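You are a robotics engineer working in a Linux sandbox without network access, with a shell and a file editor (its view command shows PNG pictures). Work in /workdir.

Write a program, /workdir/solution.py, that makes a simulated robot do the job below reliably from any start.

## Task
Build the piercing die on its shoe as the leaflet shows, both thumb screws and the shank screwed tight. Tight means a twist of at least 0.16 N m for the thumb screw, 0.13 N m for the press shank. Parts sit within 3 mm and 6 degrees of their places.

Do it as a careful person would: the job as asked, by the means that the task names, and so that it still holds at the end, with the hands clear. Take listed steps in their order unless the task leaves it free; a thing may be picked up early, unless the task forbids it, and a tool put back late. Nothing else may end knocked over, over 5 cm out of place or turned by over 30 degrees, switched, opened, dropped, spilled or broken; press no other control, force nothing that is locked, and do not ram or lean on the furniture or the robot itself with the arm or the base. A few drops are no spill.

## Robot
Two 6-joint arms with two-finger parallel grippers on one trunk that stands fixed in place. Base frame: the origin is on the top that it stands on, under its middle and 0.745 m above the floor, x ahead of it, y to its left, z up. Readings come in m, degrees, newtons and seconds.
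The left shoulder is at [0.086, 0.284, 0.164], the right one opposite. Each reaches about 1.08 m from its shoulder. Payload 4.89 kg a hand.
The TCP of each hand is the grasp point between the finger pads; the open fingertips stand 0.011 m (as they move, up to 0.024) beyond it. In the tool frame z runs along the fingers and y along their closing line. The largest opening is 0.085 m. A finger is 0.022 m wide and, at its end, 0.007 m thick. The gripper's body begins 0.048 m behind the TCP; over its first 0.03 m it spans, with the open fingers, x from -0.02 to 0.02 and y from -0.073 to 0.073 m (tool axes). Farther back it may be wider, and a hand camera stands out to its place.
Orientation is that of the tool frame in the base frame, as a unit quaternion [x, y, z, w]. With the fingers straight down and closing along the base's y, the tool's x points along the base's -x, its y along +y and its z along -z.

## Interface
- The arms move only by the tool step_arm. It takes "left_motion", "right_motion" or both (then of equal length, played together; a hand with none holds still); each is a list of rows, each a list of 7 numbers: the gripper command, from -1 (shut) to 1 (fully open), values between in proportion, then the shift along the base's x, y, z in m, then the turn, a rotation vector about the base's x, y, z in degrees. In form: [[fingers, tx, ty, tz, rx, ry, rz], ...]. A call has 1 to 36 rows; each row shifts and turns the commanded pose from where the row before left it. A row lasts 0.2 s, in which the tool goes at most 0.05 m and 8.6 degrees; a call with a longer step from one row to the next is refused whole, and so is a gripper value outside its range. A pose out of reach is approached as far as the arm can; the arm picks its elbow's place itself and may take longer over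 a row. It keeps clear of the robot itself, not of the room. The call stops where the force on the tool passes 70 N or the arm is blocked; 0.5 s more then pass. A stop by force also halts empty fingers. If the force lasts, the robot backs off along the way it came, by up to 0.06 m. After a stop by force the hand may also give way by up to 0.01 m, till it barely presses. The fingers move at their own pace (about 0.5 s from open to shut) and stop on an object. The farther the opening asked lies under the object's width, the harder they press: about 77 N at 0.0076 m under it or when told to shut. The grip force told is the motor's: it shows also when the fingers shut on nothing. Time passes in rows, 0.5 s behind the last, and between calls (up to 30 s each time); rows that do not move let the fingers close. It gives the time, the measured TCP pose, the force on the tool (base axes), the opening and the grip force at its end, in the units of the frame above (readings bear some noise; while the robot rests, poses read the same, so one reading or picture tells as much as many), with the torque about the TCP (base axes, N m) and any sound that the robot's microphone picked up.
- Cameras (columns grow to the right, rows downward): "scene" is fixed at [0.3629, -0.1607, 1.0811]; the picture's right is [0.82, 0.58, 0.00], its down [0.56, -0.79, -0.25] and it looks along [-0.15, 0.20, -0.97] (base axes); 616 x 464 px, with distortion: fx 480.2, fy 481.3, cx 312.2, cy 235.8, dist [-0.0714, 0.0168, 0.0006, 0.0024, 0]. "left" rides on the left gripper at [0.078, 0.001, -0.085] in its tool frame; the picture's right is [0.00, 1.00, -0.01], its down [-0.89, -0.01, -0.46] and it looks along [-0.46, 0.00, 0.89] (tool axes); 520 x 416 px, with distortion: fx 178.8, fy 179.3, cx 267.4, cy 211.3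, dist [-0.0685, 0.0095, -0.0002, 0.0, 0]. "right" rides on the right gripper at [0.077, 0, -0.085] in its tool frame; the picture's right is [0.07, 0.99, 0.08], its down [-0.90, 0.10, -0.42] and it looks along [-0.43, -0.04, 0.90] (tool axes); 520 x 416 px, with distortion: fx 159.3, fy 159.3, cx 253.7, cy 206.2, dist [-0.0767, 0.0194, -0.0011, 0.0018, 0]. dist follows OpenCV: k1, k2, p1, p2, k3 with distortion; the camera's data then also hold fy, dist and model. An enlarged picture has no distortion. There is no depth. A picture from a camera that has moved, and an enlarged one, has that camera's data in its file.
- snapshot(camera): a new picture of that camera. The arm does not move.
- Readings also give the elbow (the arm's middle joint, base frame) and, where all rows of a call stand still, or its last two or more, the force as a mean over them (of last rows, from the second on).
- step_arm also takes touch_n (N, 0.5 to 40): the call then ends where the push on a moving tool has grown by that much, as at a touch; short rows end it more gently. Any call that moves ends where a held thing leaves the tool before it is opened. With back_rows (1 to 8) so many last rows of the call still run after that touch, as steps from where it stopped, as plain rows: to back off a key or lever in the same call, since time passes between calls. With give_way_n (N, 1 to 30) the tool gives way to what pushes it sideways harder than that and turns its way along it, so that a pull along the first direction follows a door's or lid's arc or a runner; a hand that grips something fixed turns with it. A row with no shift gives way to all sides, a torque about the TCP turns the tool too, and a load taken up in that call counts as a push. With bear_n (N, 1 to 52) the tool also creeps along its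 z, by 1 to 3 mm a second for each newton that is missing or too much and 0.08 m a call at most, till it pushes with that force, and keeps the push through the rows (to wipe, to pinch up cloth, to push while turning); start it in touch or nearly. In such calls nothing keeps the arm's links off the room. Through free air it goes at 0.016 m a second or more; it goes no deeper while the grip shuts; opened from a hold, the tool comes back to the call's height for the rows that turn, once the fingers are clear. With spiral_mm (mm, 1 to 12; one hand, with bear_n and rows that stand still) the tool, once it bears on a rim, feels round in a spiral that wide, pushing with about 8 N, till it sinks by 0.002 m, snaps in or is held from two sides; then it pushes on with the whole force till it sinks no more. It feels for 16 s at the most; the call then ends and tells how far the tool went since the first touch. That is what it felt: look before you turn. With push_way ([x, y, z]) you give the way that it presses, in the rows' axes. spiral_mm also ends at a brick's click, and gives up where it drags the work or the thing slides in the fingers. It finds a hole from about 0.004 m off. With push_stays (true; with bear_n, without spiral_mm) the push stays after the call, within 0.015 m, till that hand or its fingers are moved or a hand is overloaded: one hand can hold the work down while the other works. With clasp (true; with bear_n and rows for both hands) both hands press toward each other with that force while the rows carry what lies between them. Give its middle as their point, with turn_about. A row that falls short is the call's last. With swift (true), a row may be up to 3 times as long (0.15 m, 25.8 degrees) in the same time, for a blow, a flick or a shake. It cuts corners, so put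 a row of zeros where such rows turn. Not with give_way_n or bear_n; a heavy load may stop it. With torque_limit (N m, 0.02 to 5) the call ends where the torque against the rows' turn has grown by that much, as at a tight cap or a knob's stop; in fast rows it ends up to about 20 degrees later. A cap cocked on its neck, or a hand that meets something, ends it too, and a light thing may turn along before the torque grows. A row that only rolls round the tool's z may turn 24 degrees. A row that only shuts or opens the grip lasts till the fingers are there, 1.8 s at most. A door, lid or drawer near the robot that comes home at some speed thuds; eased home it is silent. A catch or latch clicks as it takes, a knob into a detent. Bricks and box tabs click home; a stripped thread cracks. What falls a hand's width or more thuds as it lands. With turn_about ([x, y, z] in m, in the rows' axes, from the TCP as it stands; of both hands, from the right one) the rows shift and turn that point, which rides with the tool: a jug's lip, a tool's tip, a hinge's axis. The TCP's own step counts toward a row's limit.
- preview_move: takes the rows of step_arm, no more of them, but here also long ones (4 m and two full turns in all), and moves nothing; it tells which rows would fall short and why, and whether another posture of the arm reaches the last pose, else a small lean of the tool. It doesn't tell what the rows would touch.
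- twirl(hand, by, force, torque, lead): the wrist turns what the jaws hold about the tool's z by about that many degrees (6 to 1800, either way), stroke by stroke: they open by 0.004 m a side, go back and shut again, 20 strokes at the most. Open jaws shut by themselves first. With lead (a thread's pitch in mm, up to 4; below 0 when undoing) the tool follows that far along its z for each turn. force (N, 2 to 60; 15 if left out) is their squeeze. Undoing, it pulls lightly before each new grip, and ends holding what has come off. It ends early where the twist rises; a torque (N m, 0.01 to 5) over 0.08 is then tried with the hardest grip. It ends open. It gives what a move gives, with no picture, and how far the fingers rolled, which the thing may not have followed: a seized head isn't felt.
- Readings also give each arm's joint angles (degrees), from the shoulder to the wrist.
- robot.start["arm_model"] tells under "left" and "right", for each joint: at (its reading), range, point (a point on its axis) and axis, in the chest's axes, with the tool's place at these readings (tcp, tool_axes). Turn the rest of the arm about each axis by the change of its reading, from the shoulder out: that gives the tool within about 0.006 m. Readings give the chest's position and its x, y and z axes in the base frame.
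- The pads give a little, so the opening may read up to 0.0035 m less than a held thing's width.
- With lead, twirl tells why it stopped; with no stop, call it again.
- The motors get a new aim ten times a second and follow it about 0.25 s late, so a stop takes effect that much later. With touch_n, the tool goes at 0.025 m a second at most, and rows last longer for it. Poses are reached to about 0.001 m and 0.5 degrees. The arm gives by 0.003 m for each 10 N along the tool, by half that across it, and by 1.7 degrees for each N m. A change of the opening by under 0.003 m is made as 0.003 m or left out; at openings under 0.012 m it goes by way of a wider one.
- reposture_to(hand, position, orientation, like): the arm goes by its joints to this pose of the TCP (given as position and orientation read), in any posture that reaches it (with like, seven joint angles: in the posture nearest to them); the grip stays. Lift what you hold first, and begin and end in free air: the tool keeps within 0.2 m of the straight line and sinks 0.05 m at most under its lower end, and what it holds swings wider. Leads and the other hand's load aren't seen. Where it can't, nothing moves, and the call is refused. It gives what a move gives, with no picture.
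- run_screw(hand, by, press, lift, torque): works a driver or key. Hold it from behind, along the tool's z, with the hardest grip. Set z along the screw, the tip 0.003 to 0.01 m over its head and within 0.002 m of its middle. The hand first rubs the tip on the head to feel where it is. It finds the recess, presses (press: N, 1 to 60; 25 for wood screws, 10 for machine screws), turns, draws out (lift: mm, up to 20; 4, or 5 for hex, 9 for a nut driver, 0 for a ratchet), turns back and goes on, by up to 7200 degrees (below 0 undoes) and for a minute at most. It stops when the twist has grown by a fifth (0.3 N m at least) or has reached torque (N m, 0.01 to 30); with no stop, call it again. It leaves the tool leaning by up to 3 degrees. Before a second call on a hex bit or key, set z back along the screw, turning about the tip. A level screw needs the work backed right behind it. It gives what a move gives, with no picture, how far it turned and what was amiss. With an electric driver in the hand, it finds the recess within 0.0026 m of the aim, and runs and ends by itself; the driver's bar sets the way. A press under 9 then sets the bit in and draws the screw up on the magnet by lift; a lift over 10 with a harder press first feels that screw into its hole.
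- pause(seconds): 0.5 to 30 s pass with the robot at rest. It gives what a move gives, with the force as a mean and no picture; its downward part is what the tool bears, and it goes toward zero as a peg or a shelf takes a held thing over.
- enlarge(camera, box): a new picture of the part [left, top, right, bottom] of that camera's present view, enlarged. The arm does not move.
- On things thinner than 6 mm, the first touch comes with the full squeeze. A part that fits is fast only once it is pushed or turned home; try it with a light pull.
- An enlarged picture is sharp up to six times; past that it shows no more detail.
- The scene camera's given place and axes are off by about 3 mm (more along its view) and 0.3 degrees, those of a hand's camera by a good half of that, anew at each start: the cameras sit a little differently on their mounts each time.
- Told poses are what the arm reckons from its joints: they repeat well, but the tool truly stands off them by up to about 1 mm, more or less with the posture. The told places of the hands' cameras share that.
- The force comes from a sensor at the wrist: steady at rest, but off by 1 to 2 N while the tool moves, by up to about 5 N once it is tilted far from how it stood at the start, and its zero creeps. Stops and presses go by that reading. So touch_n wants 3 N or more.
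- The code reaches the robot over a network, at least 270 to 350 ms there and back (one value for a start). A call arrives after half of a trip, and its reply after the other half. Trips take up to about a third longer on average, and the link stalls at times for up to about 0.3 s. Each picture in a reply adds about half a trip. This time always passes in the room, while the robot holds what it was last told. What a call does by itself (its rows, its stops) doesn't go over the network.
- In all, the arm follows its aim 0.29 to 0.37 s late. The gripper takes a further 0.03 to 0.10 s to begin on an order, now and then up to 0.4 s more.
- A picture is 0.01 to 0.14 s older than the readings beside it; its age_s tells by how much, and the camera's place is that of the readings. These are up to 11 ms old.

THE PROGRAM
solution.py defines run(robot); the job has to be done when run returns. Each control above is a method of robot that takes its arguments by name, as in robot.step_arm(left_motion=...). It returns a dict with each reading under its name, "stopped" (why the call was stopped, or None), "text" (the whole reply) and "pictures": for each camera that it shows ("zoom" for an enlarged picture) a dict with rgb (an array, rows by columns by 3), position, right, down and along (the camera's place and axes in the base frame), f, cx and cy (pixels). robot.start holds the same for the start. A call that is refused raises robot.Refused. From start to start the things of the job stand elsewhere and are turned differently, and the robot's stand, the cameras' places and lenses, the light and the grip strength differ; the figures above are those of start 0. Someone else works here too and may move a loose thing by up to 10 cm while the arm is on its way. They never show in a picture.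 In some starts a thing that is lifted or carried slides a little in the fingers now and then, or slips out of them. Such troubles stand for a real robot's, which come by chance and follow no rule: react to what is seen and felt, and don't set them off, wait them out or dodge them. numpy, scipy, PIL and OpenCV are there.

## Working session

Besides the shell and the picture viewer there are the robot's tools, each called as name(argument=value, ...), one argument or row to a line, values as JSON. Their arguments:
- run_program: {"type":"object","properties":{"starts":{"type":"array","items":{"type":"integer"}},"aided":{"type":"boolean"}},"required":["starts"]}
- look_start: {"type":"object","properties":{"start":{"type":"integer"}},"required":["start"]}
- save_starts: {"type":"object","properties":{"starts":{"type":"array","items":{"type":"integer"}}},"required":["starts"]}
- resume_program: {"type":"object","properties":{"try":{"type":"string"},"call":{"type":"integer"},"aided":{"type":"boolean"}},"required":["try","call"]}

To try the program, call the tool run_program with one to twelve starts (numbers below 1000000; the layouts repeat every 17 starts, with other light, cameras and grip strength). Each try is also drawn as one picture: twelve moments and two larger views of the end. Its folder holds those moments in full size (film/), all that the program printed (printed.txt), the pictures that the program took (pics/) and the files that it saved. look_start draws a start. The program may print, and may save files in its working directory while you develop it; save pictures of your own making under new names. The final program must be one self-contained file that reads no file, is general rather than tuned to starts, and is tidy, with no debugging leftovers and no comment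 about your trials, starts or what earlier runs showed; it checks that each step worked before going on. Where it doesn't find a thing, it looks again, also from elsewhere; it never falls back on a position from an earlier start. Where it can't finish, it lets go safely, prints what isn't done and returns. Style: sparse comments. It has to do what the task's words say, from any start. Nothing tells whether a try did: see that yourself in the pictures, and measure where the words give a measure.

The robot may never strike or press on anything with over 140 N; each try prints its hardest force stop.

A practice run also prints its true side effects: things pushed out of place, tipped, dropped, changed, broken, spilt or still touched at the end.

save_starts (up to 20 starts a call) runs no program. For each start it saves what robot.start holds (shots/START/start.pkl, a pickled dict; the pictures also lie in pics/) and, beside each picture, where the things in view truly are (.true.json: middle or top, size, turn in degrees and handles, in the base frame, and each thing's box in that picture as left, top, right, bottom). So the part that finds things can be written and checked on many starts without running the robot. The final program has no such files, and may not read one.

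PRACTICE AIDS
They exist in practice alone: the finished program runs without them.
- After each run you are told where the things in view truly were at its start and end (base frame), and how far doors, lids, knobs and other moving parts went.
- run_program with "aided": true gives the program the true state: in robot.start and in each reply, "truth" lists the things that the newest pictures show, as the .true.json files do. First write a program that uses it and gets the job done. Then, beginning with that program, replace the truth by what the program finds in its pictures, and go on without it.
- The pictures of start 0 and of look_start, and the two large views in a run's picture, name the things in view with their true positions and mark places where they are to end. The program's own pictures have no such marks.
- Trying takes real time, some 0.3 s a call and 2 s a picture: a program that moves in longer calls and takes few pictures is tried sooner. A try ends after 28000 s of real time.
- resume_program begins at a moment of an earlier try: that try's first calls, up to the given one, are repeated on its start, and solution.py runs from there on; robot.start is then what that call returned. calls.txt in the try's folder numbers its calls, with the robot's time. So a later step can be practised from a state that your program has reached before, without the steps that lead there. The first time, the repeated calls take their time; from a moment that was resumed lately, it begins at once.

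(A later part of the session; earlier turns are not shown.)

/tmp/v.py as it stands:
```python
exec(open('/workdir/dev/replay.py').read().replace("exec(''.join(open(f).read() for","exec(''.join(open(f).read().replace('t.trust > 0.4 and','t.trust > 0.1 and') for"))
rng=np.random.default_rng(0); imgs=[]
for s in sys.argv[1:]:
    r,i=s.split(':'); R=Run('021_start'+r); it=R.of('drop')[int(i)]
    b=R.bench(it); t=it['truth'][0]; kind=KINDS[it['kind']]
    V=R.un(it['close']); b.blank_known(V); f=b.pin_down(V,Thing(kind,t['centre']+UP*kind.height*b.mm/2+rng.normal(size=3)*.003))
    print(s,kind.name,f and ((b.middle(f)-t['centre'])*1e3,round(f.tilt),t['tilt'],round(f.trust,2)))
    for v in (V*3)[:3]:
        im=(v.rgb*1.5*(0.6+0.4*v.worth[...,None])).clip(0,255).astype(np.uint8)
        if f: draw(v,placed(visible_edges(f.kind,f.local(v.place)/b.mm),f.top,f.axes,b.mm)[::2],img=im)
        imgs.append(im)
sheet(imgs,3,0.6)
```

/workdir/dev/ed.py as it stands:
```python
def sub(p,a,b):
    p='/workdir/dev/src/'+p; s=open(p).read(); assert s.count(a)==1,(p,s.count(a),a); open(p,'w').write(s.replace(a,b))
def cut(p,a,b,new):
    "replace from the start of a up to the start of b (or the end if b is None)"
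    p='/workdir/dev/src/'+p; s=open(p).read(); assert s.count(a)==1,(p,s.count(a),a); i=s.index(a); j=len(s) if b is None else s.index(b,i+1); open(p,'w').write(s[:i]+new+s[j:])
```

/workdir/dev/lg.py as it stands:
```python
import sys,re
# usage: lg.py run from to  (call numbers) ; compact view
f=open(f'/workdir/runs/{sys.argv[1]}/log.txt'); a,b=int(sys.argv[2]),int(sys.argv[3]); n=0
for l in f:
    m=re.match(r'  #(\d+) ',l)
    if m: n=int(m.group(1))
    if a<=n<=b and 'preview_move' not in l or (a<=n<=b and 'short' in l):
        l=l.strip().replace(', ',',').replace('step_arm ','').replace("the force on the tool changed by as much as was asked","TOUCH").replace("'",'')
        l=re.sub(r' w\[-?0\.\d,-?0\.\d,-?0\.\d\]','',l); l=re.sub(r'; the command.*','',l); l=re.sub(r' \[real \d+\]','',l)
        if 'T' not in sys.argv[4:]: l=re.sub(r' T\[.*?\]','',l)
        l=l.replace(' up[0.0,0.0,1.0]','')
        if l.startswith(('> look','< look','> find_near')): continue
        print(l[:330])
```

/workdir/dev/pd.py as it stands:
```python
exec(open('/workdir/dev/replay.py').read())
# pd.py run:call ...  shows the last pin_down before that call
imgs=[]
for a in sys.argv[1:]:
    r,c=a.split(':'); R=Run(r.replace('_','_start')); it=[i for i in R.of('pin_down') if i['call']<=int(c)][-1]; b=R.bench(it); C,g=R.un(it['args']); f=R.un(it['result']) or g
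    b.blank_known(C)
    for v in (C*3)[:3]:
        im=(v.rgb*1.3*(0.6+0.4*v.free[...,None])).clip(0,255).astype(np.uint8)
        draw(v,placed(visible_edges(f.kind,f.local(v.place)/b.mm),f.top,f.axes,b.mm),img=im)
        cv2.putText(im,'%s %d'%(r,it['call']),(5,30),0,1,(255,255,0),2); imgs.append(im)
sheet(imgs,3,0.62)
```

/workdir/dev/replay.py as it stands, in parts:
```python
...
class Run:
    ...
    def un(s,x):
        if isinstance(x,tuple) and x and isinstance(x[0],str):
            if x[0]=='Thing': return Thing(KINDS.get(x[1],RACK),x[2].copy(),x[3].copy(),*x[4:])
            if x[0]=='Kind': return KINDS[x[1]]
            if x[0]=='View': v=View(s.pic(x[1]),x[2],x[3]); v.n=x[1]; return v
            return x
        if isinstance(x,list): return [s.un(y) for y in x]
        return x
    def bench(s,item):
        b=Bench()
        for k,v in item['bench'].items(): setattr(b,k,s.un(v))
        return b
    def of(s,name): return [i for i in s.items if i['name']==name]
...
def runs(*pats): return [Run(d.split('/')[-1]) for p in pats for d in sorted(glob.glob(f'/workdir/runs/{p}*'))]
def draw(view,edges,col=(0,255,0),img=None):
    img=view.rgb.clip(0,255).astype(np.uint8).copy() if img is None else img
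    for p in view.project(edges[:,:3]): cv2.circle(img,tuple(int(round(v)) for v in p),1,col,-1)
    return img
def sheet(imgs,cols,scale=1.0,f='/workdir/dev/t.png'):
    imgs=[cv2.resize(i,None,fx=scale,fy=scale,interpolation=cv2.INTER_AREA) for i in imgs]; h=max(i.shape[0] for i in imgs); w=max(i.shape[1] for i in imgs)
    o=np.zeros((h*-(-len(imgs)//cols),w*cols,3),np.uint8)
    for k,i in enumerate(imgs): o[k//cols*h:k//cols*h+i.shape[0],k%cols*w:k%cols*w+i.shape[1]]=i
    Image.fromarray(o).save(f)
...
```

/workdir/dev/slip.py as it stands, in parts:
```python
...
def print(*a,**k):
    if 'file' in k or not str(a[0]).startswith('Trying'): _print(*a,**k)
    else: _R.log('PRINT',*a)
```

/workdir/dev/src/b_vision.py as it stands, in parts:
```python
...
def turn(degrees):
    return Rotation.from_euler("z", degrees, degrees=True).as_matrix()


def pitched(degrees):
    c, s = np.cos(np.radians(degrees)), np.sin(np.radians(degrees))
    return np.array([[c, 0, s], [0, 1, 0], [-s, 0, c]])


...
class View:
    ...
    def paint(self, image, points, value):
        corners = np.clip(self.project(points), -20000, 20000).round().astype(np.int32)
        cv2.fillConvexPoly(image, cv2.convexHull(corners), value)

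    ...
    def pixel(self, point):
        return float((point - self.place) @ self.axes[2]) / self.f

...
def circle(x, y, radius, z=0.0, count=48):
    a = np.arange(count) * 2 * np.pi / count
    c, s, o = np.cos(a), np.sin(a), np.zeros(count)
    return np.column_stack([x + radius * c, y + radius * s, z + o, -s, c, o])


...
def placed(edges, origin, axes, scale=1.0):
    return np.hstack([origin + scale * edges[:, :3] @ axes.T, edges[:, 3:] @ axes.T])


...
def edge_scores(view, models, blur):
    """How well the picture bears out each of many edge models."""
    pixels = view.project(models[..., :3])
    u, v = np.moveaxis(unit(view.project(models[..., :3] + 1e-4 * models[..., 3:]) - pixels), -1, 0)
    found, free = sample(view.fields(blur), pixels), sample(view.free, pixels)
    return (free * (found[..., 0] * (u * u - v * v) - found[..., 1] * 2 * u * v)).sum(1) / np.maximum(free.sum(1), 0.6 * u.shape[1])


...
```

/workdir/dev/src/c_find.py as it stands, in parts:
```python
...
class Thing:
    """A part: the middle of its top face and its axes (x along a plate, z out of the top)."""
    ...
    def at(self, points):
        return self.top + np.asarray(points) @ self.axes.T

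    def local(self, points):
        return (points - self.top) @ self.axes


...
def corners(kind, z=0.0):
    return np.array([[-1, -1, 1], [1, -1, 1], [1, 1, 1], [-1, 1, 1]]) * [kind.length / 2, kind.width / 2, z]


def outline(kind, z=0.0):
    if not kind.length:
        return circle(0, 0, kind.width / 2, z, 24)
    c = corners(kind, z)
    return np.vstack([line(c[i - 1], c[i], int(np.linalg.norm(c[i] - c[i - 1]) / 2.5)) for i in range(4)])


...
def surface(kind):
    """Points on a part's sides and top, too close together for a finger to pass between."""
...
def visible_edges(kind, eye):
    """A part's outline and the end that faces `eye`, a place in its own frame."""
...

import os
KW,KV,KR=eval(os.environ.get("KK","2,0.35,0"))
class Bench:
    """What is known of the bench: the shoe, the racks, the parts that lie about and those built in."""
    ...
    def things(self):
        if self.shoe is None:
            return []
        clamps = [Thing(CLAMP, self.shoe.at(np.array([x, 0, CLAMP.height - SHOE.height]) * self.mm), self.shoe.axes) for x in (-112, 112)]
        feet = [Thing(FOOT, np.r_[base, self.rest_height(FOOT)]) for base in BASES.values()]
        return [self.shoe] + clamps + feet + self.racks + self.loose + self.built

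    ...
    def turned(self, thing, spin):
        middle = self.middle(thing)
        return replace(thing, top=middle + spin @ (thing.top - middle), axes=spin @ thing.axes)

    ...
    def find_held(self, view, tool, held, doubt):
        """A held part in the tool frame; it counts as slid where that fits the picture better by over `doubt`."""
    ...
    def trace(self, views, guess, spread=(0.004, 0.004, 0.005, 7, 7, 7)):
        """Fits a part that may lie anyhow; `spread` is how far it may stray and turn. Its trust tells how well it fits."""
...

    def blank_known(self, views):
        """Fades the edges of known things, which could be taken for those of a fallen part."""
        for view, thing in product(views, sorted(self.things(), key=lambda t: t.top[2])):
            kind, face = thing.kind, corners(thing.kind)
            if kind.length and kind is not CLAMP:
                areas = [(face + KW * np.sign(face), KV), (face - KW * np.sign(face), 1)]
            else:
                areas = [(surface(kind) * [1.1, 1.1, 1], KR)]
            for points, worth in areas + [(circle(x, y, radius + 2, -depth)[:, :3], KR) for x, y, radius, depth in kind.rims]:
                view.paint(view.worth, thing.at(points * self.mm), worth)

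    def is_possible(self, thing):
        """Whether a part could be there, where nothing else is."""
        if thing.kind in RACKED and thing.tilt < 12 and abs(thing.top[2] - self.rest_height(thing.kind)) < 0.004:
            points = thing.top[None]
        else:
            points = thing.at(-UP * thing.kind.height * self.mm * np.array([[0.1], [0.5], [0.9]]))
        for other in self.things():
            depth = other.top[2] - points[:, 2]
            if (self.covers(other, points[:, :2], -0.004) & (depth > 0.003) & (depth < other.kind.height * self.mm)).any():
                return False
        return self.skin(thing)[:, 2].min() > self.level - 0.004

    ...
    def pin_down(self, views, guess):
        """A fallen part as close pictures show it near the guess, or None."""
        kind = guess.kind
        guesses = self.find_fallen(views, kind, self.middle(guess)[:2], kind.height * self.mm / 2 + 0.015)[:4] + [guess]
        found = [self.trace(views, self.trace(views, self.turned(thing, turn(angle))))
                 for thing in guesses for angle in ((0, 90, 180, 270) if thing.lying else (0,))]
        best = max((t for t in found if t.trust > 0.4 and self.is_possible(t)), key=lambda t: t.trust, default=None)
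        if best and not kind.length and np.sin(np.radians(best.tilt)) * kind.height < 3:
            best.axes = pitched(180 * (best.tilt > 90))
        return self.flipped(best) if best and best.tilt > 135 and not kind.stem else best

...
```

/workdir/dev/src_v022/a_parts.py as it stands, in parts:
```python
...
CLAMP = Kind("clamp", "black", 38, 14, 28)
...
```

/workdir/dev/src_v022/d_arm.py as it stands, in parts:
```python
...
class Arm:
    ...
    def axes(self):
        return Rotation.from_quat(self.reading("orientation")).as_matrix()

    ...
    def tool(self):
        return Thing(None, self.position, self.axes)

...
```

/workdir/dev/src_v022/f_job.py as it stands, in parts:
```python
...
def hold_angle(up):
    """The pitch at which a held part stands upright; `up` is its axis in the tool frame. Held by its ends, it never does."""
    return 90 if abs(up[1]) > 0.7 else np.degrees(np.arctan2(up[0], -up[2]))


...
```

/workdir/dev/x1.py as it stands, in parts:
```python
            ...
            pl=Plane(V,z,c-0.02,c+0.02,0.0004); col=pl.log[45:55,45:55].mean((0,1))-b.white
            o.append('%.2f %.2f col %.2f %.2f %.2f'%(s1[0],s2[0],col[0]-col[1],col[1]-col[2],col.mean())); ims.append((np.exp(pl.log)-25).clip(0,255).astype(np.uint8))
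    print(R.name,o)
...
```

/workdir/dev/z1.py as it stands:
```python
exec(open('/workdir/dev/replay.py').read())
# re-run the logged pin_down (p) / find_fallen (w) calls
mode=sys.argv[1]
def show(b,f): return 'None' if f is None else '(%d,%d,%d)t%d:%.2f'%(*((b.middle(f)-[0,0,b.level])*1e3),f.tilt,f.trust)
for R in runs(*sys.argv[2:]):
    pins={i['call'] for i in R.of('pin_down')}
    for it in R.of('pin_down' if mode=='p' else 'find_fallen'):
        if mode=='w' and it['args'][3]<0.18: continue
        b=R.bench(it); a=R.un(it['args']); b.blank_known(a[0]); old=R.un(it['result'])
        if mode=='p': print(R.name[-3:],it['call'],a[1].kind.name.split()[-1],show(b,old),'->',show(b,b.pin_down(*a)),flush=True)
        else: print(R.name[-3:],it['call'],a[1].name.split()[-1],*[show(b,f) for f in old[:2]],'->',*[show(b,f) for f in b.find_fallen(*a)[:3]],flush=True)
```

View /workdir/dev/t.png

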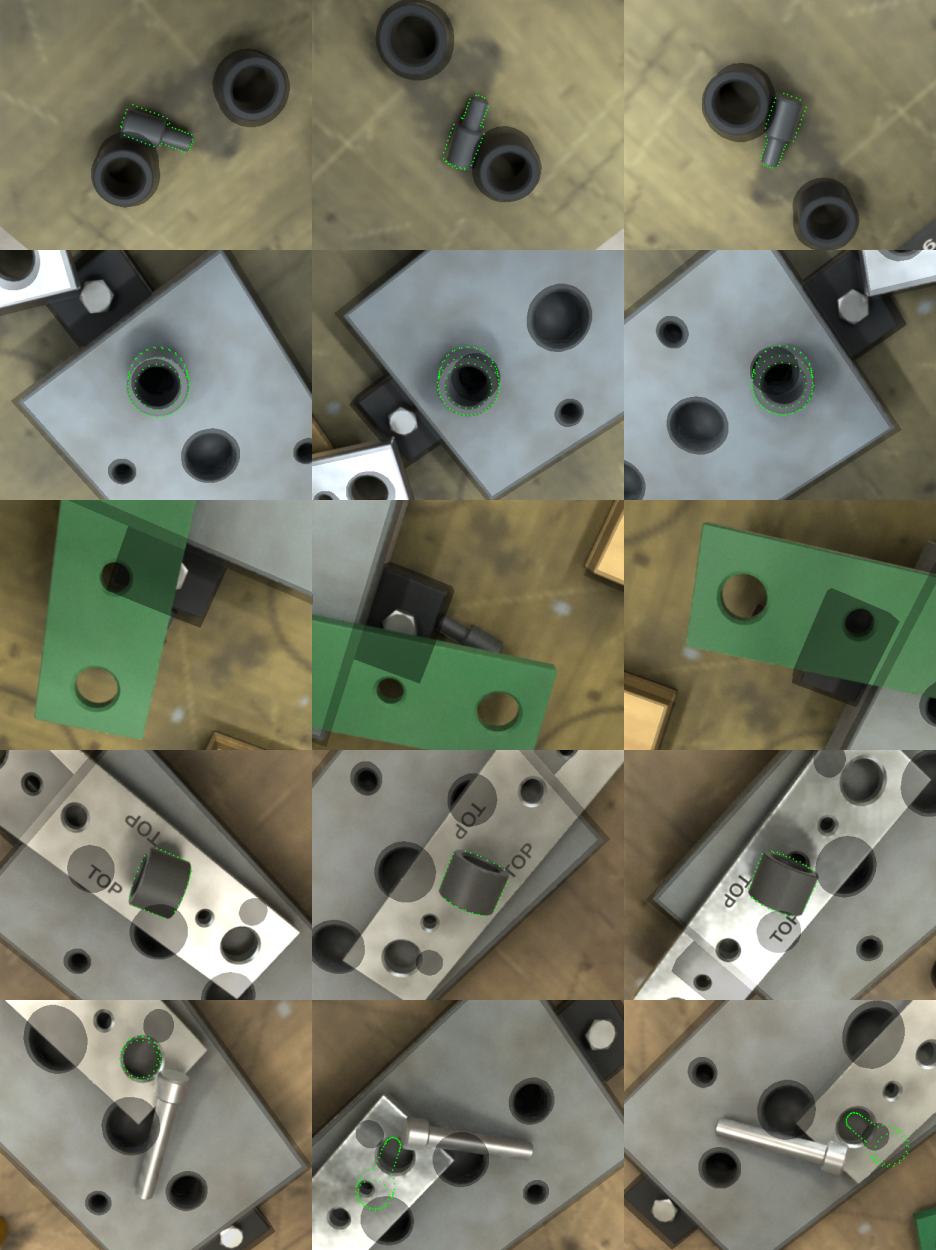

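```bash
cd /workdir && export OMP_NUM_THREADS=1 OPENBLAS_NUM_THREADS=1 KK=2,0.35,0.35; (python3 dev/z1.py p 022 > /tmp/a.txt 2>&1 & python3 /tmp/v.py 141:7 141:11 145:4 145:8 > /tmp/b.txt 2>&1; wait); grep -E "^(151 136|154 2|155 465|156 4|154 194|155 117)" /tmp/a.txt; cat /tmp/b.txt; python3 dev/lg.py 022_start154 140 200 | cut -c1-200
```

```text
151 136 button (33,-153,25)t84:0.54 -> None
154 194 button (158,16,41)t0:0.85 -> (158,16,41)t0:0.77
154 223 button (136,16,39)t114:0.45 -> None
154 238 button (134,-132,25)t87:0.45 -> None
155 117 button (166,0,41)t0:0.86 -> (166,0,41)t0:0.76
155 465 ring (92,-112,28)t94:0.73 -> None
156 430 punch None -> None
156 439 punch None -> None
156 448 punch (160,58,97)t88:0.40 -> None
141:7 gauge pin (array([-1.08,  0.49,  4.69]), 72, 90, np.float64(0.4))
141:11 spacer ring (array([-0.98, -0.39, -2.69]), 15, 0, np.float64(0.25))
145:4 spacer ring (array([-0.33,  1.8 , -2.72]), 10, 92, np.float64(0.24))
145:8 piercing punch (array([-17.74, -31.51,  13.17]), 3, 76, np.float64(0.3))
#140 r n2 g28.4 d[0.0,0.6,-0.1]  -> t305 p[46.1,215.2,38.2] y140 lean[30.8,-26.3] F[1.9,-0.2,1.4] o28.8/0
#141 r n2 g28.4 d[0.6,0.1,-0.1]  -> t306 p[47.2,215.3,38.1] y140 lean[30.8,-26.3] F[1.5,0.0,0.9] o28.8/0
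#142 r n7 g28.4 d[0.0,0.0,-19.2] {touch_n: 6} -> t309 p[47.3,215.7,19.1] y140 lean[30.7,-26.4] F[2.1,-0.2,1.4] o28.8/0
#143 r n2 g11.4 d[0.0,0.0,0.0]  -> t311 p[47.3,215.7,19.2] y140 lean[30.9,-26.3] F[2.2,-0.3,1.5] o20.0/78
TRUTH die button [0.058,0.206,0.003] yaw 50.0 tilt 90 [-0.011,0.018]
< close_on True
#144 r n6 g11.4 d[0.0,0.0,35.0]  -> t313 p[47.4,215.6,53.9] y140 lean[30.8,-26.3] F[1.7,-0.5,0.1] o20.0/78
TRUTH die button [0.058,0.206,0.038] yaw 50.0 tilt 90 [0.024,0.052]
< pick right
> insert right seat(die button 25.1 0) <die button [139.2,17.2,34.3] yaw84.4>
#146 r n15 g11.4 d[107.1,-197.8,34.2] w[28.5,81.9,42.3]  -> t318 p[154.0,18.0,87.5] y-178 lean[-39.8,-1.8] F[-0.5,0.6,-0.6] o20.0/78
TRUTH die button [0.138,0.017,0.072] yaw 144.0 tilt 1 [0.061,0.084]
#147 enlarge  {camera: right,box: [193,193,297,276]} ->  PIC28
> find_held PIC28 tool <die button [-8.5,0.0,13.3] yaw-0.0 up[-0.69,-0.0,-0.72]> 0.15
< find_held <die button [-15.4,0.0,24.3] yaw-0.0 up[-0.55,0.0,-0.84]>
SLID <die button [-8.5,0.0,13.3] yaw-0.0 up[-0.69,-0.0,-0.72]> -> <die button [-15.4,0.0,24.3] yaw-0.0 up[-0.55,0.0,-0.84]>
#148 r n3 g11.4 d[11.3,0.2,-23.2] w[0.8,-10.9,-0.0]  -> t320 p[166.5,17.8,64.6] y-178 lean[-31.4,-0.9] F[-0.8,0.1,-0.8] o20.0/78
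TRUTH die button [0.153,0.017,0.047] yaw 143.0 tilt 12 [0.033,0.06]
#149 r n2 g11.4 d[-0.8,0.1,-0.2]  -> t322 p[165.2,18.6,64.4] y-178 lean[-31.4,-0.9] F[-1.0,0.2,-0.8] o20.0/78
TRUTH die button [0.152,0.018,0.047] yaw 143.0 tilt 12 [0.033,0.06]
#150 r n2 g11.4 d[0.1,-0.4,-0.1]  -> t323 p[164.9,17.8,64.3] y-178 lean[-31.4,-0.9] F[-0.6,0.0,-0.7] o20.0/78
TRUTH die button [0.152,0.017,0.046] yaw 143.0 tilt 12 [0.033,0.06]
#151 r n2 g11.4 d[0.4,0.1,0.0]  -> t324 p[164.9,17.8,64.3] y-178 lean[-31.4,-0.9] F[-0.8,-0.2,-1.0] o20.0/78
#152 r n2 g11.4 d[0.4,0.1,0.0]  -> t326 p[166.1,18.0,64.3] y-178 lean[-31.4,-0.9] F[-0.7,0.4,-0.7] o20.0/77
TRUTH die button [0.153,0.017,0.046] yaw 143.0 tilt 12 [0.032,0.06]
#153 r n2 g11.4 d[-0.5,-0.0,0.0]  -> t327 p[166.1,18.0,64.3] y-178 lean[-31.4,-0.9] F[-0.8,0.3,-0.5] o20.0/78
#154 r n8 g11.4 d[0.0,0.0,-14.7] {touch_n: 7} -> t330 p[165.3,18.2,52.9] y-178 lean[-31.4,-0.9] F[-0.3,0.5,0.1] o20.0/78 stopped in row 8 (right hand): TOUCH
TRUTH die button [0.152,0.017,0.035] yaw 143.0 tilt 12 [0.021,0.049]
#155 r n2 g28.4 d[0.0,0.0,0.0]  -> t332 p[165.3,18.2,52.9] y-178 lean[-31.4,-0.9] F[-0.4,0.1,-0.1] o28.8/0
TRUTH die button [0.155,0.018,0.034] yaw 143.0 tilt 0 [0.023,0.045]
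#156 r n4 g28.4 d[0.0,0.0,37.8]  -> t333 p[165.0,18.0,90.7] y-178 lean[-31.3,-0.9] F[-0.3,0.1,-1.2] o28.8/0
< insert 0.006681
> touch_top right <die button [139.2,17.2,34.3] yaw84.4> 52
#158 r n18 g0.0 d[-25.8,-0.8,-2.6] w[-23.8,-12.1,-129.8]  -> t338 p[139.5,16.8,87.0] y52 lean[-0.3,0.0] F[0.6,-0.2,-0.1] o0.0/63
#159 r n2 g0.0 d[-0.3,0.4,-6.9]  -> t340 p[140.1,17.3,80.5] y52 lean[-0.3,0.0] F[0.1,0.4,0.2] o0.0/62
#160 r n2 g0.0 d[-0.6,-0.1,-0.3]  -> t341 p[138.9,17.6,80.4] y52 lean[-0.3,0.0] F[0.2,-0.2,0.4] o0.0/62
#161 r n2 g0.0 d[0.3,-0.3,-0.2]  -> t342 p[139.2,17.5,79.3] y52 lean[-0.3,0.0] F[0.2,0.1,0.1] o0.0/63
#162 r n19 g0.0 d[0.0,0.0,-28.0] {touch_n: 5} -> t346 p[139.0,17.7,69.1] y52 lean[-0.3,0.0] F[0.0,-0.2,0.7] o0.0/63 stopped in row 10 (right hand): TOUCH
#163 r n12 g0.0 d[-0.0,-0.0,0.0] {bear_n: 52,push_way: [0,0,-1]} -> t349 p[139.5,18.9,66.9] y52 lean[1.0,0.8] F[-7.8,-6.9,53.4] o0.0/62
TRUTH die button [0.156,0.019,0.034] yaw 143.0 tilt 2 [0.023,0.046]
#164 r n12 g0.0 d[-1.2,-1.0,0.0] {bear_n: 52,push_way: [0,0,-1]} -> t352 p[139.1,19.1,66.7] y52 lean[1.3,0.9] F[-4.1,-5.2,51.6] o0.0/62
TRUTH die button [0.156,0.019,0.034] yaw 143.0 tilt 3 [0.023,0.046]
#165 r n12 g0.0 d[-0.6,-0.8,0.0] {bear_n: 52,push_way: [0,0,-1]} -> t356 p[138.6,19.3,66.9] y52 lean[1.4,1.1] F[-3.8,-4.1,53.8] o0.0/62
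TRUTH die button [0.156,0.02,0.034] yaw 143.0 tilt 4 [0.022,0.046]
#166 r n12 g0.0 d[-0.6,-0.6,0.0] {bear_n: 52,push_way: [0,0,-1]} -> t359 p[138.5,19.1,66.9] y52 lean[1.3,1.4] F[-3.9,-0.9,52.8] o0.0/62
#167 r n2 g0.0 d[0.0,0.0,21.2]  -> t360 p[137.1,15.2,68.3] y52 lean[0.3,0.2] F[0.1,2.0,3.1] o0.0/62
TRUTH die button [0.156,0.016,0.035] yaw 143.0 tilt 10 [0.022,0.049]
#168 r n2 g0.0 d[0.0,0.0,19.8]  -> t362 p[136.8,14.5,87.0] y52 lean[0.1,0.1] F[0.2,0.4,-0.7] o0.0/62
TRUTH die button [0.158,0.017,0.034] yaw 143.0 tilt 0 [0.023,0.045]
< touch_top 0.008775
! fit_part TROUBLE the die button does not sit in its place
> clear_up
#169 r n2 g8.0 d[0.0,0.0,0.0]  -> t363 p[136.9,14.6,87.0] y52 lean[0.1,0.1] F[0.3,0.2,-0.4] o8.0/0
#170 r n10 g8.0 d[0.0,0.0,113.0]  -> t366 p[136.9,14.3,200.3] y52 lean[0.1,0.1] F[0.4,-0.4,-0.5] o8.0/0
PRINT Trying again: the die button does not sit in its place.
> fit_part seat(die button 25.1 0)
> pick die button
> hover_over [<die button [139.2,17.2,43.1] yaw84.4>]
#172 r n16 g32.4 d[2.3,2.9,-108.4] w[-0.1,0.0,119.9]  -> t372 p[139.7,17.4,92.0] y172 lean[-0.1,0.2] F[0.1,0.0,0.4] o32.8/0
< hover_over [<die button [139.2,17.2,43.1] yaw84.4>,right,[  0.1392   0.0172   0.0558 172.1842   0.    ]]
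#173 enlarge  {camera: right,box: [191,167,305,258]} ->  PIC29
> find_again PIC29 <die button [139.2,17.2,43.1] yaw84.4>
< find_near None
< find_again None
#175 r n12 g85.0 d[-0.5,29.8,138.0] w[-0.3,-0.0,-82.1]  -> t376 p[139.0,47.4,229.7] y90 lean[-0.1,-0.1] F[0.2,0.1,-0.5] o85.2/0
#176 enlarge  {camera: right,box: [110,15,393,242]} ->  PIC30
> update [PIC30] [-0.0508 -0.1728] [0.3292 0.2072]
< update None
< loose 2 17 plate(95,-179:104) plate(46,122:104) plate(-7,-158:86) spring(187,-128:110) spring(130,154:104) ring(221,-84:104) ring(244,78:102) pin(274,-239:103) pin(228,-233:102) pillar(214,-343:101)
#178 r n5 g85.0 d[11.8,-8.1,-21.7] w[0.1,-0.1,-27.8]  -> t381 p[150.8,39.4,208.5] y62 lean[-0.0,0.3] F[0.0,0.3,0.1] o85.2/0
#179 enlarge  {camera: right,box: [123,35,378,238]} ->  PIC31
#181 r n19 g85.0 d[10.5,-33.9,-0.5] w[-0.1,0.1,-90.2]  -> t387 p[161.4,5.7,207.8] y-28 lean[-0.3,-0.1] F[0.8,0.1,-0.1] o85.2/0
#182 enlarge  {camera: right,box: [124,37,378,239]} ->  PIC32
#184 r n30 g85.0 d[-47.2,10.6,0.2] w[0.3,-0.1,210.2]  -> t395 p[114.0,15.5,207.8] y-178 lean[0.1,-0.1] F[0.5,0.5,-0.3] o85.2/0
#185 enlarge  {camera: right,box: [123,36,377,239]} ->  PIC33
> update [PIC31,PIC32,PIC33] [-0.0508 -0.1728] [0.3292 0.2072]
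< update None
< loose 2 17 plate(95,-179:104) plate(46,123:103) plate(-7,-158:86) spring(187,-128:109) spring(130,154:107) ring(244,78:105) ring(221,-84:103) pin(274,-239:103) pin(228,-233:102) pillar(214,-343:101)
> find_fallen [PIC31,PIC32,PIC33] die button [0.1392 0.0172] 0.19
< find_fallen [<die button [158.1,16.9,44.3] yaw-54.0 up[0.0,-0.01,1.0] F0.93>,<die button [166.5,16.6,35.5] yaw-1.4 up[1.0,-0.03,-0.03] F0.67>,<die button [162.7,26.7,33.7] yaw68.0 up[0.37,0.93,-0.03
#187 r n17 g85.0 d[56.6,23.1,-54.6] w[0.2,0.0,-122.2]  -> t406 p[170.6,38.7,153.3] y60 lean[-0.1,0.1] F[-0.1,0.1,0.0] o85.2/0
#188 enlarge  {camera: right,box: [197,126,301,209]} ->  PIC34
#190 r n13 g85.0 d[9.1,-34.3,-0.1] w[-0.1,-0.0,-90.2]  -> t410 p[180.2,3.6,153.1] y-30 lean[0.1,-0.0] F[-0.2,0.5,0.2] o85.2/0
#191 enlarge  {camera: right,box: [197,125,301,209]} ->  PIC35
#193 r n28 g85.0 d[-47.1,13.4,0.1] w[-0.1,0.0,210.0]  -> t418 p[132.8,17.7,153.3] y180 lean[0.1,0.1] F[0.4,0.0,-0.1] o85.2/0
#194 enlarge  {camera: right,box: [198,126,302,209]} ->  PIC36
> pin_down [PIC34,PIC35,PIC36] <die button [158.1,16.9,44.3] yaw-54.0 up[0.0,-0.01,1.0] F0.93>
> find_fallen [PIC34,PIC35,PIC36] die button [0.1581 0.017 ] 0.02612
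< find_fallen [<die button [158.1,16.9,45.4] yaw-5.8 up[0.0,-0.0,1.0] F0.85>,<die button [145.7,19.1,33.5] yaw165.4 up[-0.97,0.25,0.06] F0.46>,<die button [161.9,25.8,34.1] yaw72.6 up[0.3,0.95,-0.01] 
< pin_down <die button [158.1,16.8,45.5] yaw-0.0 F0.85>
> hover_over [<die button [158.1,16.8,45.5] yaw-0.0 F0.85>]
#196 r n18 g32.4 d[25.3,-0.9,-59.0] w[-0.0,0.0,-130.0]  -> t426 p[158.4,16.6,94.2] y50 lean[0.0,0.3] F[0.1,0.1,0.2] o32.4/0
< hover_over [<die button [158.1,16.8,45.5] yaw-0.0 F0.85>,right,[ 0.1581  0.0168  0.0582 49.9188  0.    ]]
#197 enlarge  {camera: right,box: [191,166,305,257]} ->  PIC37
> find_again PIC37 <die button [158.1,16.8,45.5] yaw-0.0 F0.85>
< find_again <die button [157.8,16.5,45.5] yaw-0.0 F0.91>
> close_on right <die button [157.8,16.5,45.5] yaw-0.0 F0.91> [ 0.1578  0.0165  0.0582 49.9188  0.    ]
#198 r n2 g32.4 d[-0.6,-0.1,-16.9]  -> t428 p[158.5,16.1,77.0] y50 lean[0.1,0.2] F[0.3,-0.1,0.6] o32.4/0
#199 r n2 g32.4 d[-0.5,0.2,0.2]  -> t429 p[157.5,16.5,76.7] y50 lean[0.0,0.3] F[0.4,-0.2,0.3] o32.4/0
#200 r n7 g32.4 d[0.0,0.0,-18.5] {touch_n: 6} -> t432 p[157.5,16.8,59.1] y50 lean[0.1,0.2] F[0.6,0.0,0.3] o32.4/0
```

```bash
cd /workdir && python3 dev/lg.py 022_start154 201 213 | cut -c1-220; sed "s#exec(open('/workdir/dev/replay.py').read())#exec(open('/workdir/dev/replay.py').read().replace(\"exec(''.join(open(f).read() for\",\"exec(''.join(open(f).read().replace('t.trust > 0.4 and','t.trust > 0.1 and') for\"))#" dev/z1.py > /tmp/z1.py; OMP_NUM_THREADS=1 python3 /tmp/z1.py p 022_start151 022_start154 022_start155 022_start156 | grep -E "^(151 136|154 2|155 465|156 4)"
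```

```text
#201 r n2 g11.4 d[0.0,0.0,0.0]  -> t433 p[157.5,16.8,59.1] y50 lean[0.0,0.3] F[0.5,0.1,0.0] o20.4/60
< close_on True
#202 r n6 g11.4 d[0.0,0.0,35.0]  -> t435 p[157.5,16.7,94.0] y50 lean[0.0,0.3] F[0.3,-0.1,-1.4] o20.4/59
TRUTH die button [0.158,0.017,0.069] yaw 143.0 tilt 0 [0.058,0.08]
< pick right
> insert right seat(die button 25.1 0) <die button [139.2,17.2,34.3] yaw84.4>
#203 r n2 g11.4 d[-18.3,0.5,1.4] w[-0.1,-0.1,2.3]  -> t437 p[139.1,17.0,95.8] y52 lean[0.6,-0.1] F[0.6,-0.1,-0.2] o11.2/0 stopped in row 2 (right hand): the held thing left the tool
TRUTH die button [0.136,0.016,0.03] yaw 130.0 tilt 36 [0.012,0.047]
! insert TROUBLE the die button slipped out of the fingers
! fit_part TROUBLE the die button slipped out of the fingers
> clear_up
#204 r n2 g19.2 d[0.0,0.0,0.0]  -> t438 p[139.2,17.1,95.7] y52 lean[0.4,-0.1] F[0.5,0.1,-0.3] o19.2/0
TRUTH die button [0.136,0.016,0.029] yaw 128.0 tilt 37 [0.012,0.047]
#205 r n9 g19.2 d[0.0,0.0,104.3]  -> t441 p[139.2,16.3,199.9] y52 lean[0.5,-0.0] F[0.3,0.2,-0.7] o19.2/0
PRINT Trying again: the die button slipped out of the fingers.
> fit_part seat(die button 25.1 0)
#206 r n3 g85.0 d[11.6,22.8,8.1] w[-0.0,0.5,10.2]  -> t442 p[150.5,39.7,207.9] y62 lean[-0.0,0.3] F[-0.1,0.3,-0.6] o85.2/0
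#207 enlarge  {camera: right,box: [123,34,378,238]} ->  PIC38
#209 r n22 g85.0 d[1.9,-43.9,0.1] w[-0.1,0.1,-119.9]  -> t449 p[152.3,-4.8,208.4] y-58 lean[-0.4,-0.0] F[0.9,0.4,-0.5] o85.2/0
#210 enlarge  {camera: right,box: [125,36,379,239]} ->  PIC39
#212 r n34 g85.0 d[-38.2,20.8,-0.4] w[0.3,-0.3,240.1]  -> t458 p[114.6,17.1,208.2] y-178 lean[-0.1,-0.0] F[0.7,0.2,-0.3] o85.2/0
#213 enlarge  {camera: right,box: [125,36,378,239]} ->  PIC40
> update [PIC38,PIC39,PIC40] [-0.0509 -0.173 ] [0.3291 0.207 ]
< update None
< loose 2 17 plate(95,-179:104) plate(46,122:103) plate(-7,-158:86) spring(187,-128:109) spring(130,154:107) ring(244,78:105) ring(221,-84:104) pin(274,-239:103) pin(228,-233:102) pillar(214,-343:101) pin(267,-294:101) p
> find_fallen [PIC38,PIC39,PIC40] die button [0.1391 0.017 ] 0.19
< find_fallen [<die button [130.6,16.1,43.5] yaw130.3 up[-0.02,0.03,1.0] F0.60>,<die button [114.2,-127.9,20.4] yaw56.6 up[0.55,0.83,-0.02] F0.27>,<die button [103.2,-128.6,5.5] yaw156.5 up[-0.92,0.4,-0.05] F0.26>]
151 136 button (33,-153,25)t84:0.54 -> (18,-144,27)t88:0.12
154 223 button (136,16,39)t114:0.45 -> (133,19,38)t107:0.28
154 238 button (134,-132,25)t87:0.45 -> None
155 465 ring (92,-112,28)t94:0.73 -> (107,-106,29)t94:0.19
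156 430 punch None -> (190,69,27)t90:0.10
156 439 punch None -> None
156 448 punch (160,58,97)t88:0.40 -> (161,58,96)t82:0.11
```

```bash
cd /workdir && cat > /tmp/e.py <<'EOF'
exec(open('/workdir/dev/ed.py').read())
sub('c_find.py','''        found = [self.trace(views, self.trace(views, self.turned(thing, turn(angle))))
                 for thing in guesses for angle in ((0, 90, 180, 270) if thing.lying else (0,))]
        best = max((t for t in found if t.trust > 0.4 and''','''        if not kind.length:
            guesses += [self.turned(thing, turn(angle) @ pitched(0 if thing.lying else min(800 / kind.height, 35)))
                        for thing in guesses for angle in (0, 90, 180, 270)]
        found = [self.trace(views, self.trace(views, thing)) for thing in guesses]
        best = max((t for t in found if t.trust > 0.33 and''')
EOF
python3 /tmp/e.py; sed -i 's/t.trust > 0.4 and/t.trust > 0.33 and/' /tmp/z1.py /tmp/v.py
export OMP_NUM_THREADS=1; (KK=2,0.35,0 python3 /tmp/z1.py p 022_start151 022_start154 022_start155 022_start156 | grep -E "^(151 136|154 2|155 465|156 4)" > /tmp/a.txt & KK=2,0.35,0.35 python3 /tmp/z1.py p 022_start151 022_start154 022_start155 022_start156 | grep -E "^(151 136|154 2|155 465|156 4)" > /tmp/b.txt; wait); cat /tmp/a.txt /tmp/b.txt; python3 dev/pd.py 022_154:223
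```

```text
151 136 button (33,-153,25)t84:0.54 -> (18,-144,27)t88:0.12
154 223 button (136,16,39)t114:0.45 -> (136,16,36)t40:0.41
154 238 button (134,-132,25)t87:0.45 -> None
155 465 ring (92,-112,28)t94:0.73 -> (107,-106,29)t94:0.19
156 430 punch None -> (190,69,27)t90:0.10
156 439 punch None -> None
156 448 punch (160,58,97)t88:0.40 -> (161,58,96)t82:0.11
151 136 button (33,-153,25)t84:0.54 -> (14,-143,24)t95:0.12
154 223 button (136,16,39)t114:0.45 -> (136,16,36)t39:0.57
154 238 button (134,-132,25)t87:0.45 -> (107,-138,28)t88:0.10
155 465 ring (92,-112,28)t94:0.73 -> (107,-106,30)t81:0.17
156 430 punch None -> None
156 439 punch None -> None
156 448 punch (160,58,97)t88:0.40 -> (161,57,96)t82:0.12
```

View /workdir/dev/t.png

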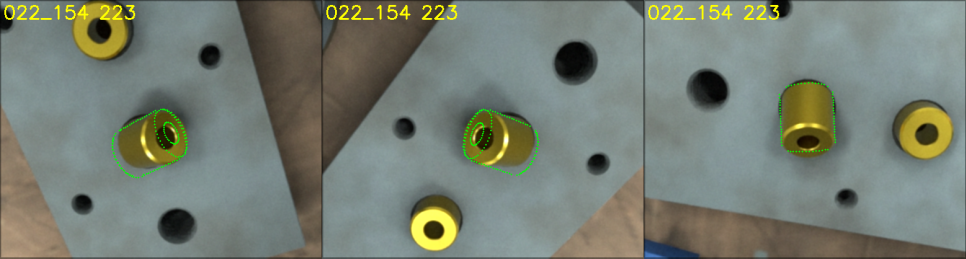

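```bash
cd /workdir && cat > /tmp/e.py <<'EOF'
exec(open('/workdir/dev/ed.py').read())
sub('c_find.py','import os\nKW,KV,KR=eval(os.environ.get("KK","2,0.35,0"))\n','')
cut('c_find.py','    def blank_known(self, views):','    def is_possible(','''    def fade_known(self, views):
        """Plays down the edges of known things, which could be taken for those of a fallen part."""
        for view, thing in product(views, sorted(self.things(), key=lambda t: t.top[2])):
            kind, face, faded = thing.kind, corners(thing.kind), 0.35
            if kind.length and kind is not CLAMP:
                areas = [(face + 2 * np.sign(face), faded), (face - 2 * np.sign(face), 1)]
            else:
                areas = [(surface(kind) * [1.1, 1.1, 1], faded)]
            for points, worth in areas + [(circle(x, y, radius + 2, -depth)[:, :3], faded) for x, y, radius, depth in kind.rims]:
                view.paint(view.worth, thing.at(points * self.mm), worth)

''')
EOF
python3 /tmp/e.py; sed -i 's/blank_known/fade_known/g' dev/src/*.py dev/*.py /tmp/z1.py
cat > dev/z2.py <<'EOF'
exec(open('/workdir/dev/replay.py').read())
# replays find_held: margin of best slide over no slide
def margin(self,view,tool,held):
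    model = placed(visible_edges(held.kind, held.local(tool.local(view.place)) / self.mm), 0, held.axes, self.mm)
    def slid(p, _=None): return placed(model, tool.at(held.top + p[:3]), tool.axes @ pitched(p[3]))
    tilts = np.linspace(-16, 16, 2 * int(max(held.kind.length / 2, held.kind.height) / 8) + 1)
    options = np.array([(x, 0, z, t) for x in np.arange(-7, 7.1) / 1000 for z in np.arange(-4, 14.1) / 1000 for t in tilts])
    scores = edge_scores(view, np.array([slid(p) for p in options]), max(0.0004 / view.pixel(tool.at(held.top)), 1))
    size = np.linalg.norm(options / [0.002, 1, 0.003, 4], axis=1)
    best = (scores - 0.02 * size).argmax()
    return scores[size<0.65].max(),scores[best],options[best]*[1e3,1e3,1e3,1]
S={}
for R in runs(*sys.argv[1:]):
    for it in R.of('find_held'):
        b=R.bench(it); a=R.un(it['args']); old=R.un(it['result'])
        if not isinstance(a[1],Thing): a=[a[0],Thing(None,a[1],a[2])]+a[3:]
        if isinstance(old,list): old=old[0]
        s0,s1,o=margin(b,*a[:3]); h=a[2]; d=(old.top-h.top)*1e3; S.setdefault(h.kind.name,[]).append(s0)
        if s1-s0>0.08 or np.linalg.norm(d)>1.5: print(R.name[-3:],it['call'],h.kind.name,'hold%d'%hold_angle(h.axes[:,2]),'%.2f %.2f'%(s0,s1),o[[0,2,3]],'old',d[[0,2]].round(1),a[3:])
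for k,v in S.items(): print(k,len(v),np.percentile(v,[0,10,50]).round(2),end='; ')
EOF
export OMP_NUM_THREADS=1; (python3 dev/z2.py 020 > /tmp/a.txt 2>&1 & python3 dev/z2.py 022 015 > /tmp/b.txt 2>&1; wait); cat /tmp/a.txt; echo; cat /tmp/b.txt
```

```text
123 235 spacer ring hold0 0.26 0.75 [0. 5. 0.] old [0.6 4.2] [0.15]
125 321 punch plate hold0 0.34 0.62 [0. 4. 0.] old [-0.1  4.2] [0.15]
125 609 press shank hold0 0.71 0.82 [ 0.    3.   -2.67] old [0. 0.] [0.15]
125 622 press shank hold0 0.65 0.81 [ 0.    3.   -2.67] old [-0.5  3.7] [0.05]
127 347 piercing punch hold0 0.50 0.63 [ 2.   -3.   13.71] old [0. 0.] [0.15]
128 369 punch plate hold0 0.31 0.59 [-1.  6.  0.] old [-0.6  5.2] [0.15]
die button 19 [0.8  0.88 0.93]; gauge pin 26 [0.59 0.65 0.7 ]; guide pillar 16 [0.63 0.7  0.75]; spacer ring 16 [0.26 0.68 0.76]; stripper plate 8 [0.74 0.75 0.77]; die spring 15 [0.79 0.81 0.87]; punch plate 7 [0.31 0.33 0.6 ]; piercing punch 14 [0.5  0.5  0.63]; top plate 7 [0.8  0.82 0.84]; thumb screw 14 [0.58 0.62 0.68]; press shank 8 [0.65 0.69 0.85]; 
152 314 guide pillar hold-44 0.57 0.68 [ 1.    2.   -1.23] old [0. 0.] [0.15]
152 664 top plate hold0 0.84 0.84 [1. 0. 0.] old [ 1.2 -1. ] [-1]
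152 727 top plate hold0 0.87 0.87 [1. 0. 0.] old [ 1.5 -0.7] [-1]
152 796 top plate hold0 0.85 0.85 [1. 0. 0.] old [ 1.3 -1.2] [-1]
153 182 die button hold-44 0.60 0.73 [-7.    9.   -5.33] old [0. 0.] [0.15]
154 147 die button hold-43 0.63 0.83 [ -7.    11.   -10.67] old [-6.9 11. ] [0.15]
t32 568 thumb screw hold0 0.36 0.62 [0. 4. 0.] old [1.1 2.5] [-1]
t33 526 thumb screw hold0 0.43 0.56 [0. 0. 4.] old [0.2 0.1] [0.15]
die button 29 [0.6  0.86 0.93]; gauge pin 40 [0.54 0.63 0.72]; guide pillar 26 [0.57 0.68 0.74]; spacer ring 25 [0.71 0.74 0.8 ]; stripper plate 11 [0.65 0.69 0.75]; die spring 22 [0.8  0.81 0.86]; punch plate 10 [0.59 0.61 0.66]; piercing punch 19 [0.47 0.49 0.62]; top plate 20 [0.77 0.81 0.86]; thumb screw 18 [0.36 0.49 0.65]; press shank 7 [0.85 0.85 0.88]; 
```

```bash
cd /workdir && cat > dev/z3.py <<'EOF'
exec(open('/workdir/dev/replay.py').read())
imgs=[]
for s in sys.argv[1:]:
    r,c=s.split(':'); R=Run(r.replace('_','_start')); it=[i for i in R.of('find_held') if i['call']<=int(c)][-1]
    b=R.bench(it); a=R.un(it['args'])
    if not isinstance(a[1],Thing): a=[a[0],Thing(None,a[1],a[2])]+a[3:]
    v,tool,h=a[:3]; n=b.find_held(*a); im=(v.rgb*1.3*(0.6+0.4*v.free[...,None])).clip(0,255).astype(np.uint8)
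    for t,col in ((n,(255,0,0)),(h,(0,255,0))): draw(v,placed(visible_edges(t.kind,t.local(tool.local(v.place))/b.mm),tool.at(t.top),tool.axes@t.axes,b.mm)[::2],col,img=im)
    cv2.putText(im,s,(5,30),0,1,(255,255,0),2); imgs.append(im)
sheet(imgs,3,0.8)
EOF
python3 dev/z3.py 022_153:182 022_154:147 022_152:314 020_127:347 020_125:609 015_33:526
```

```text
(no output)
```

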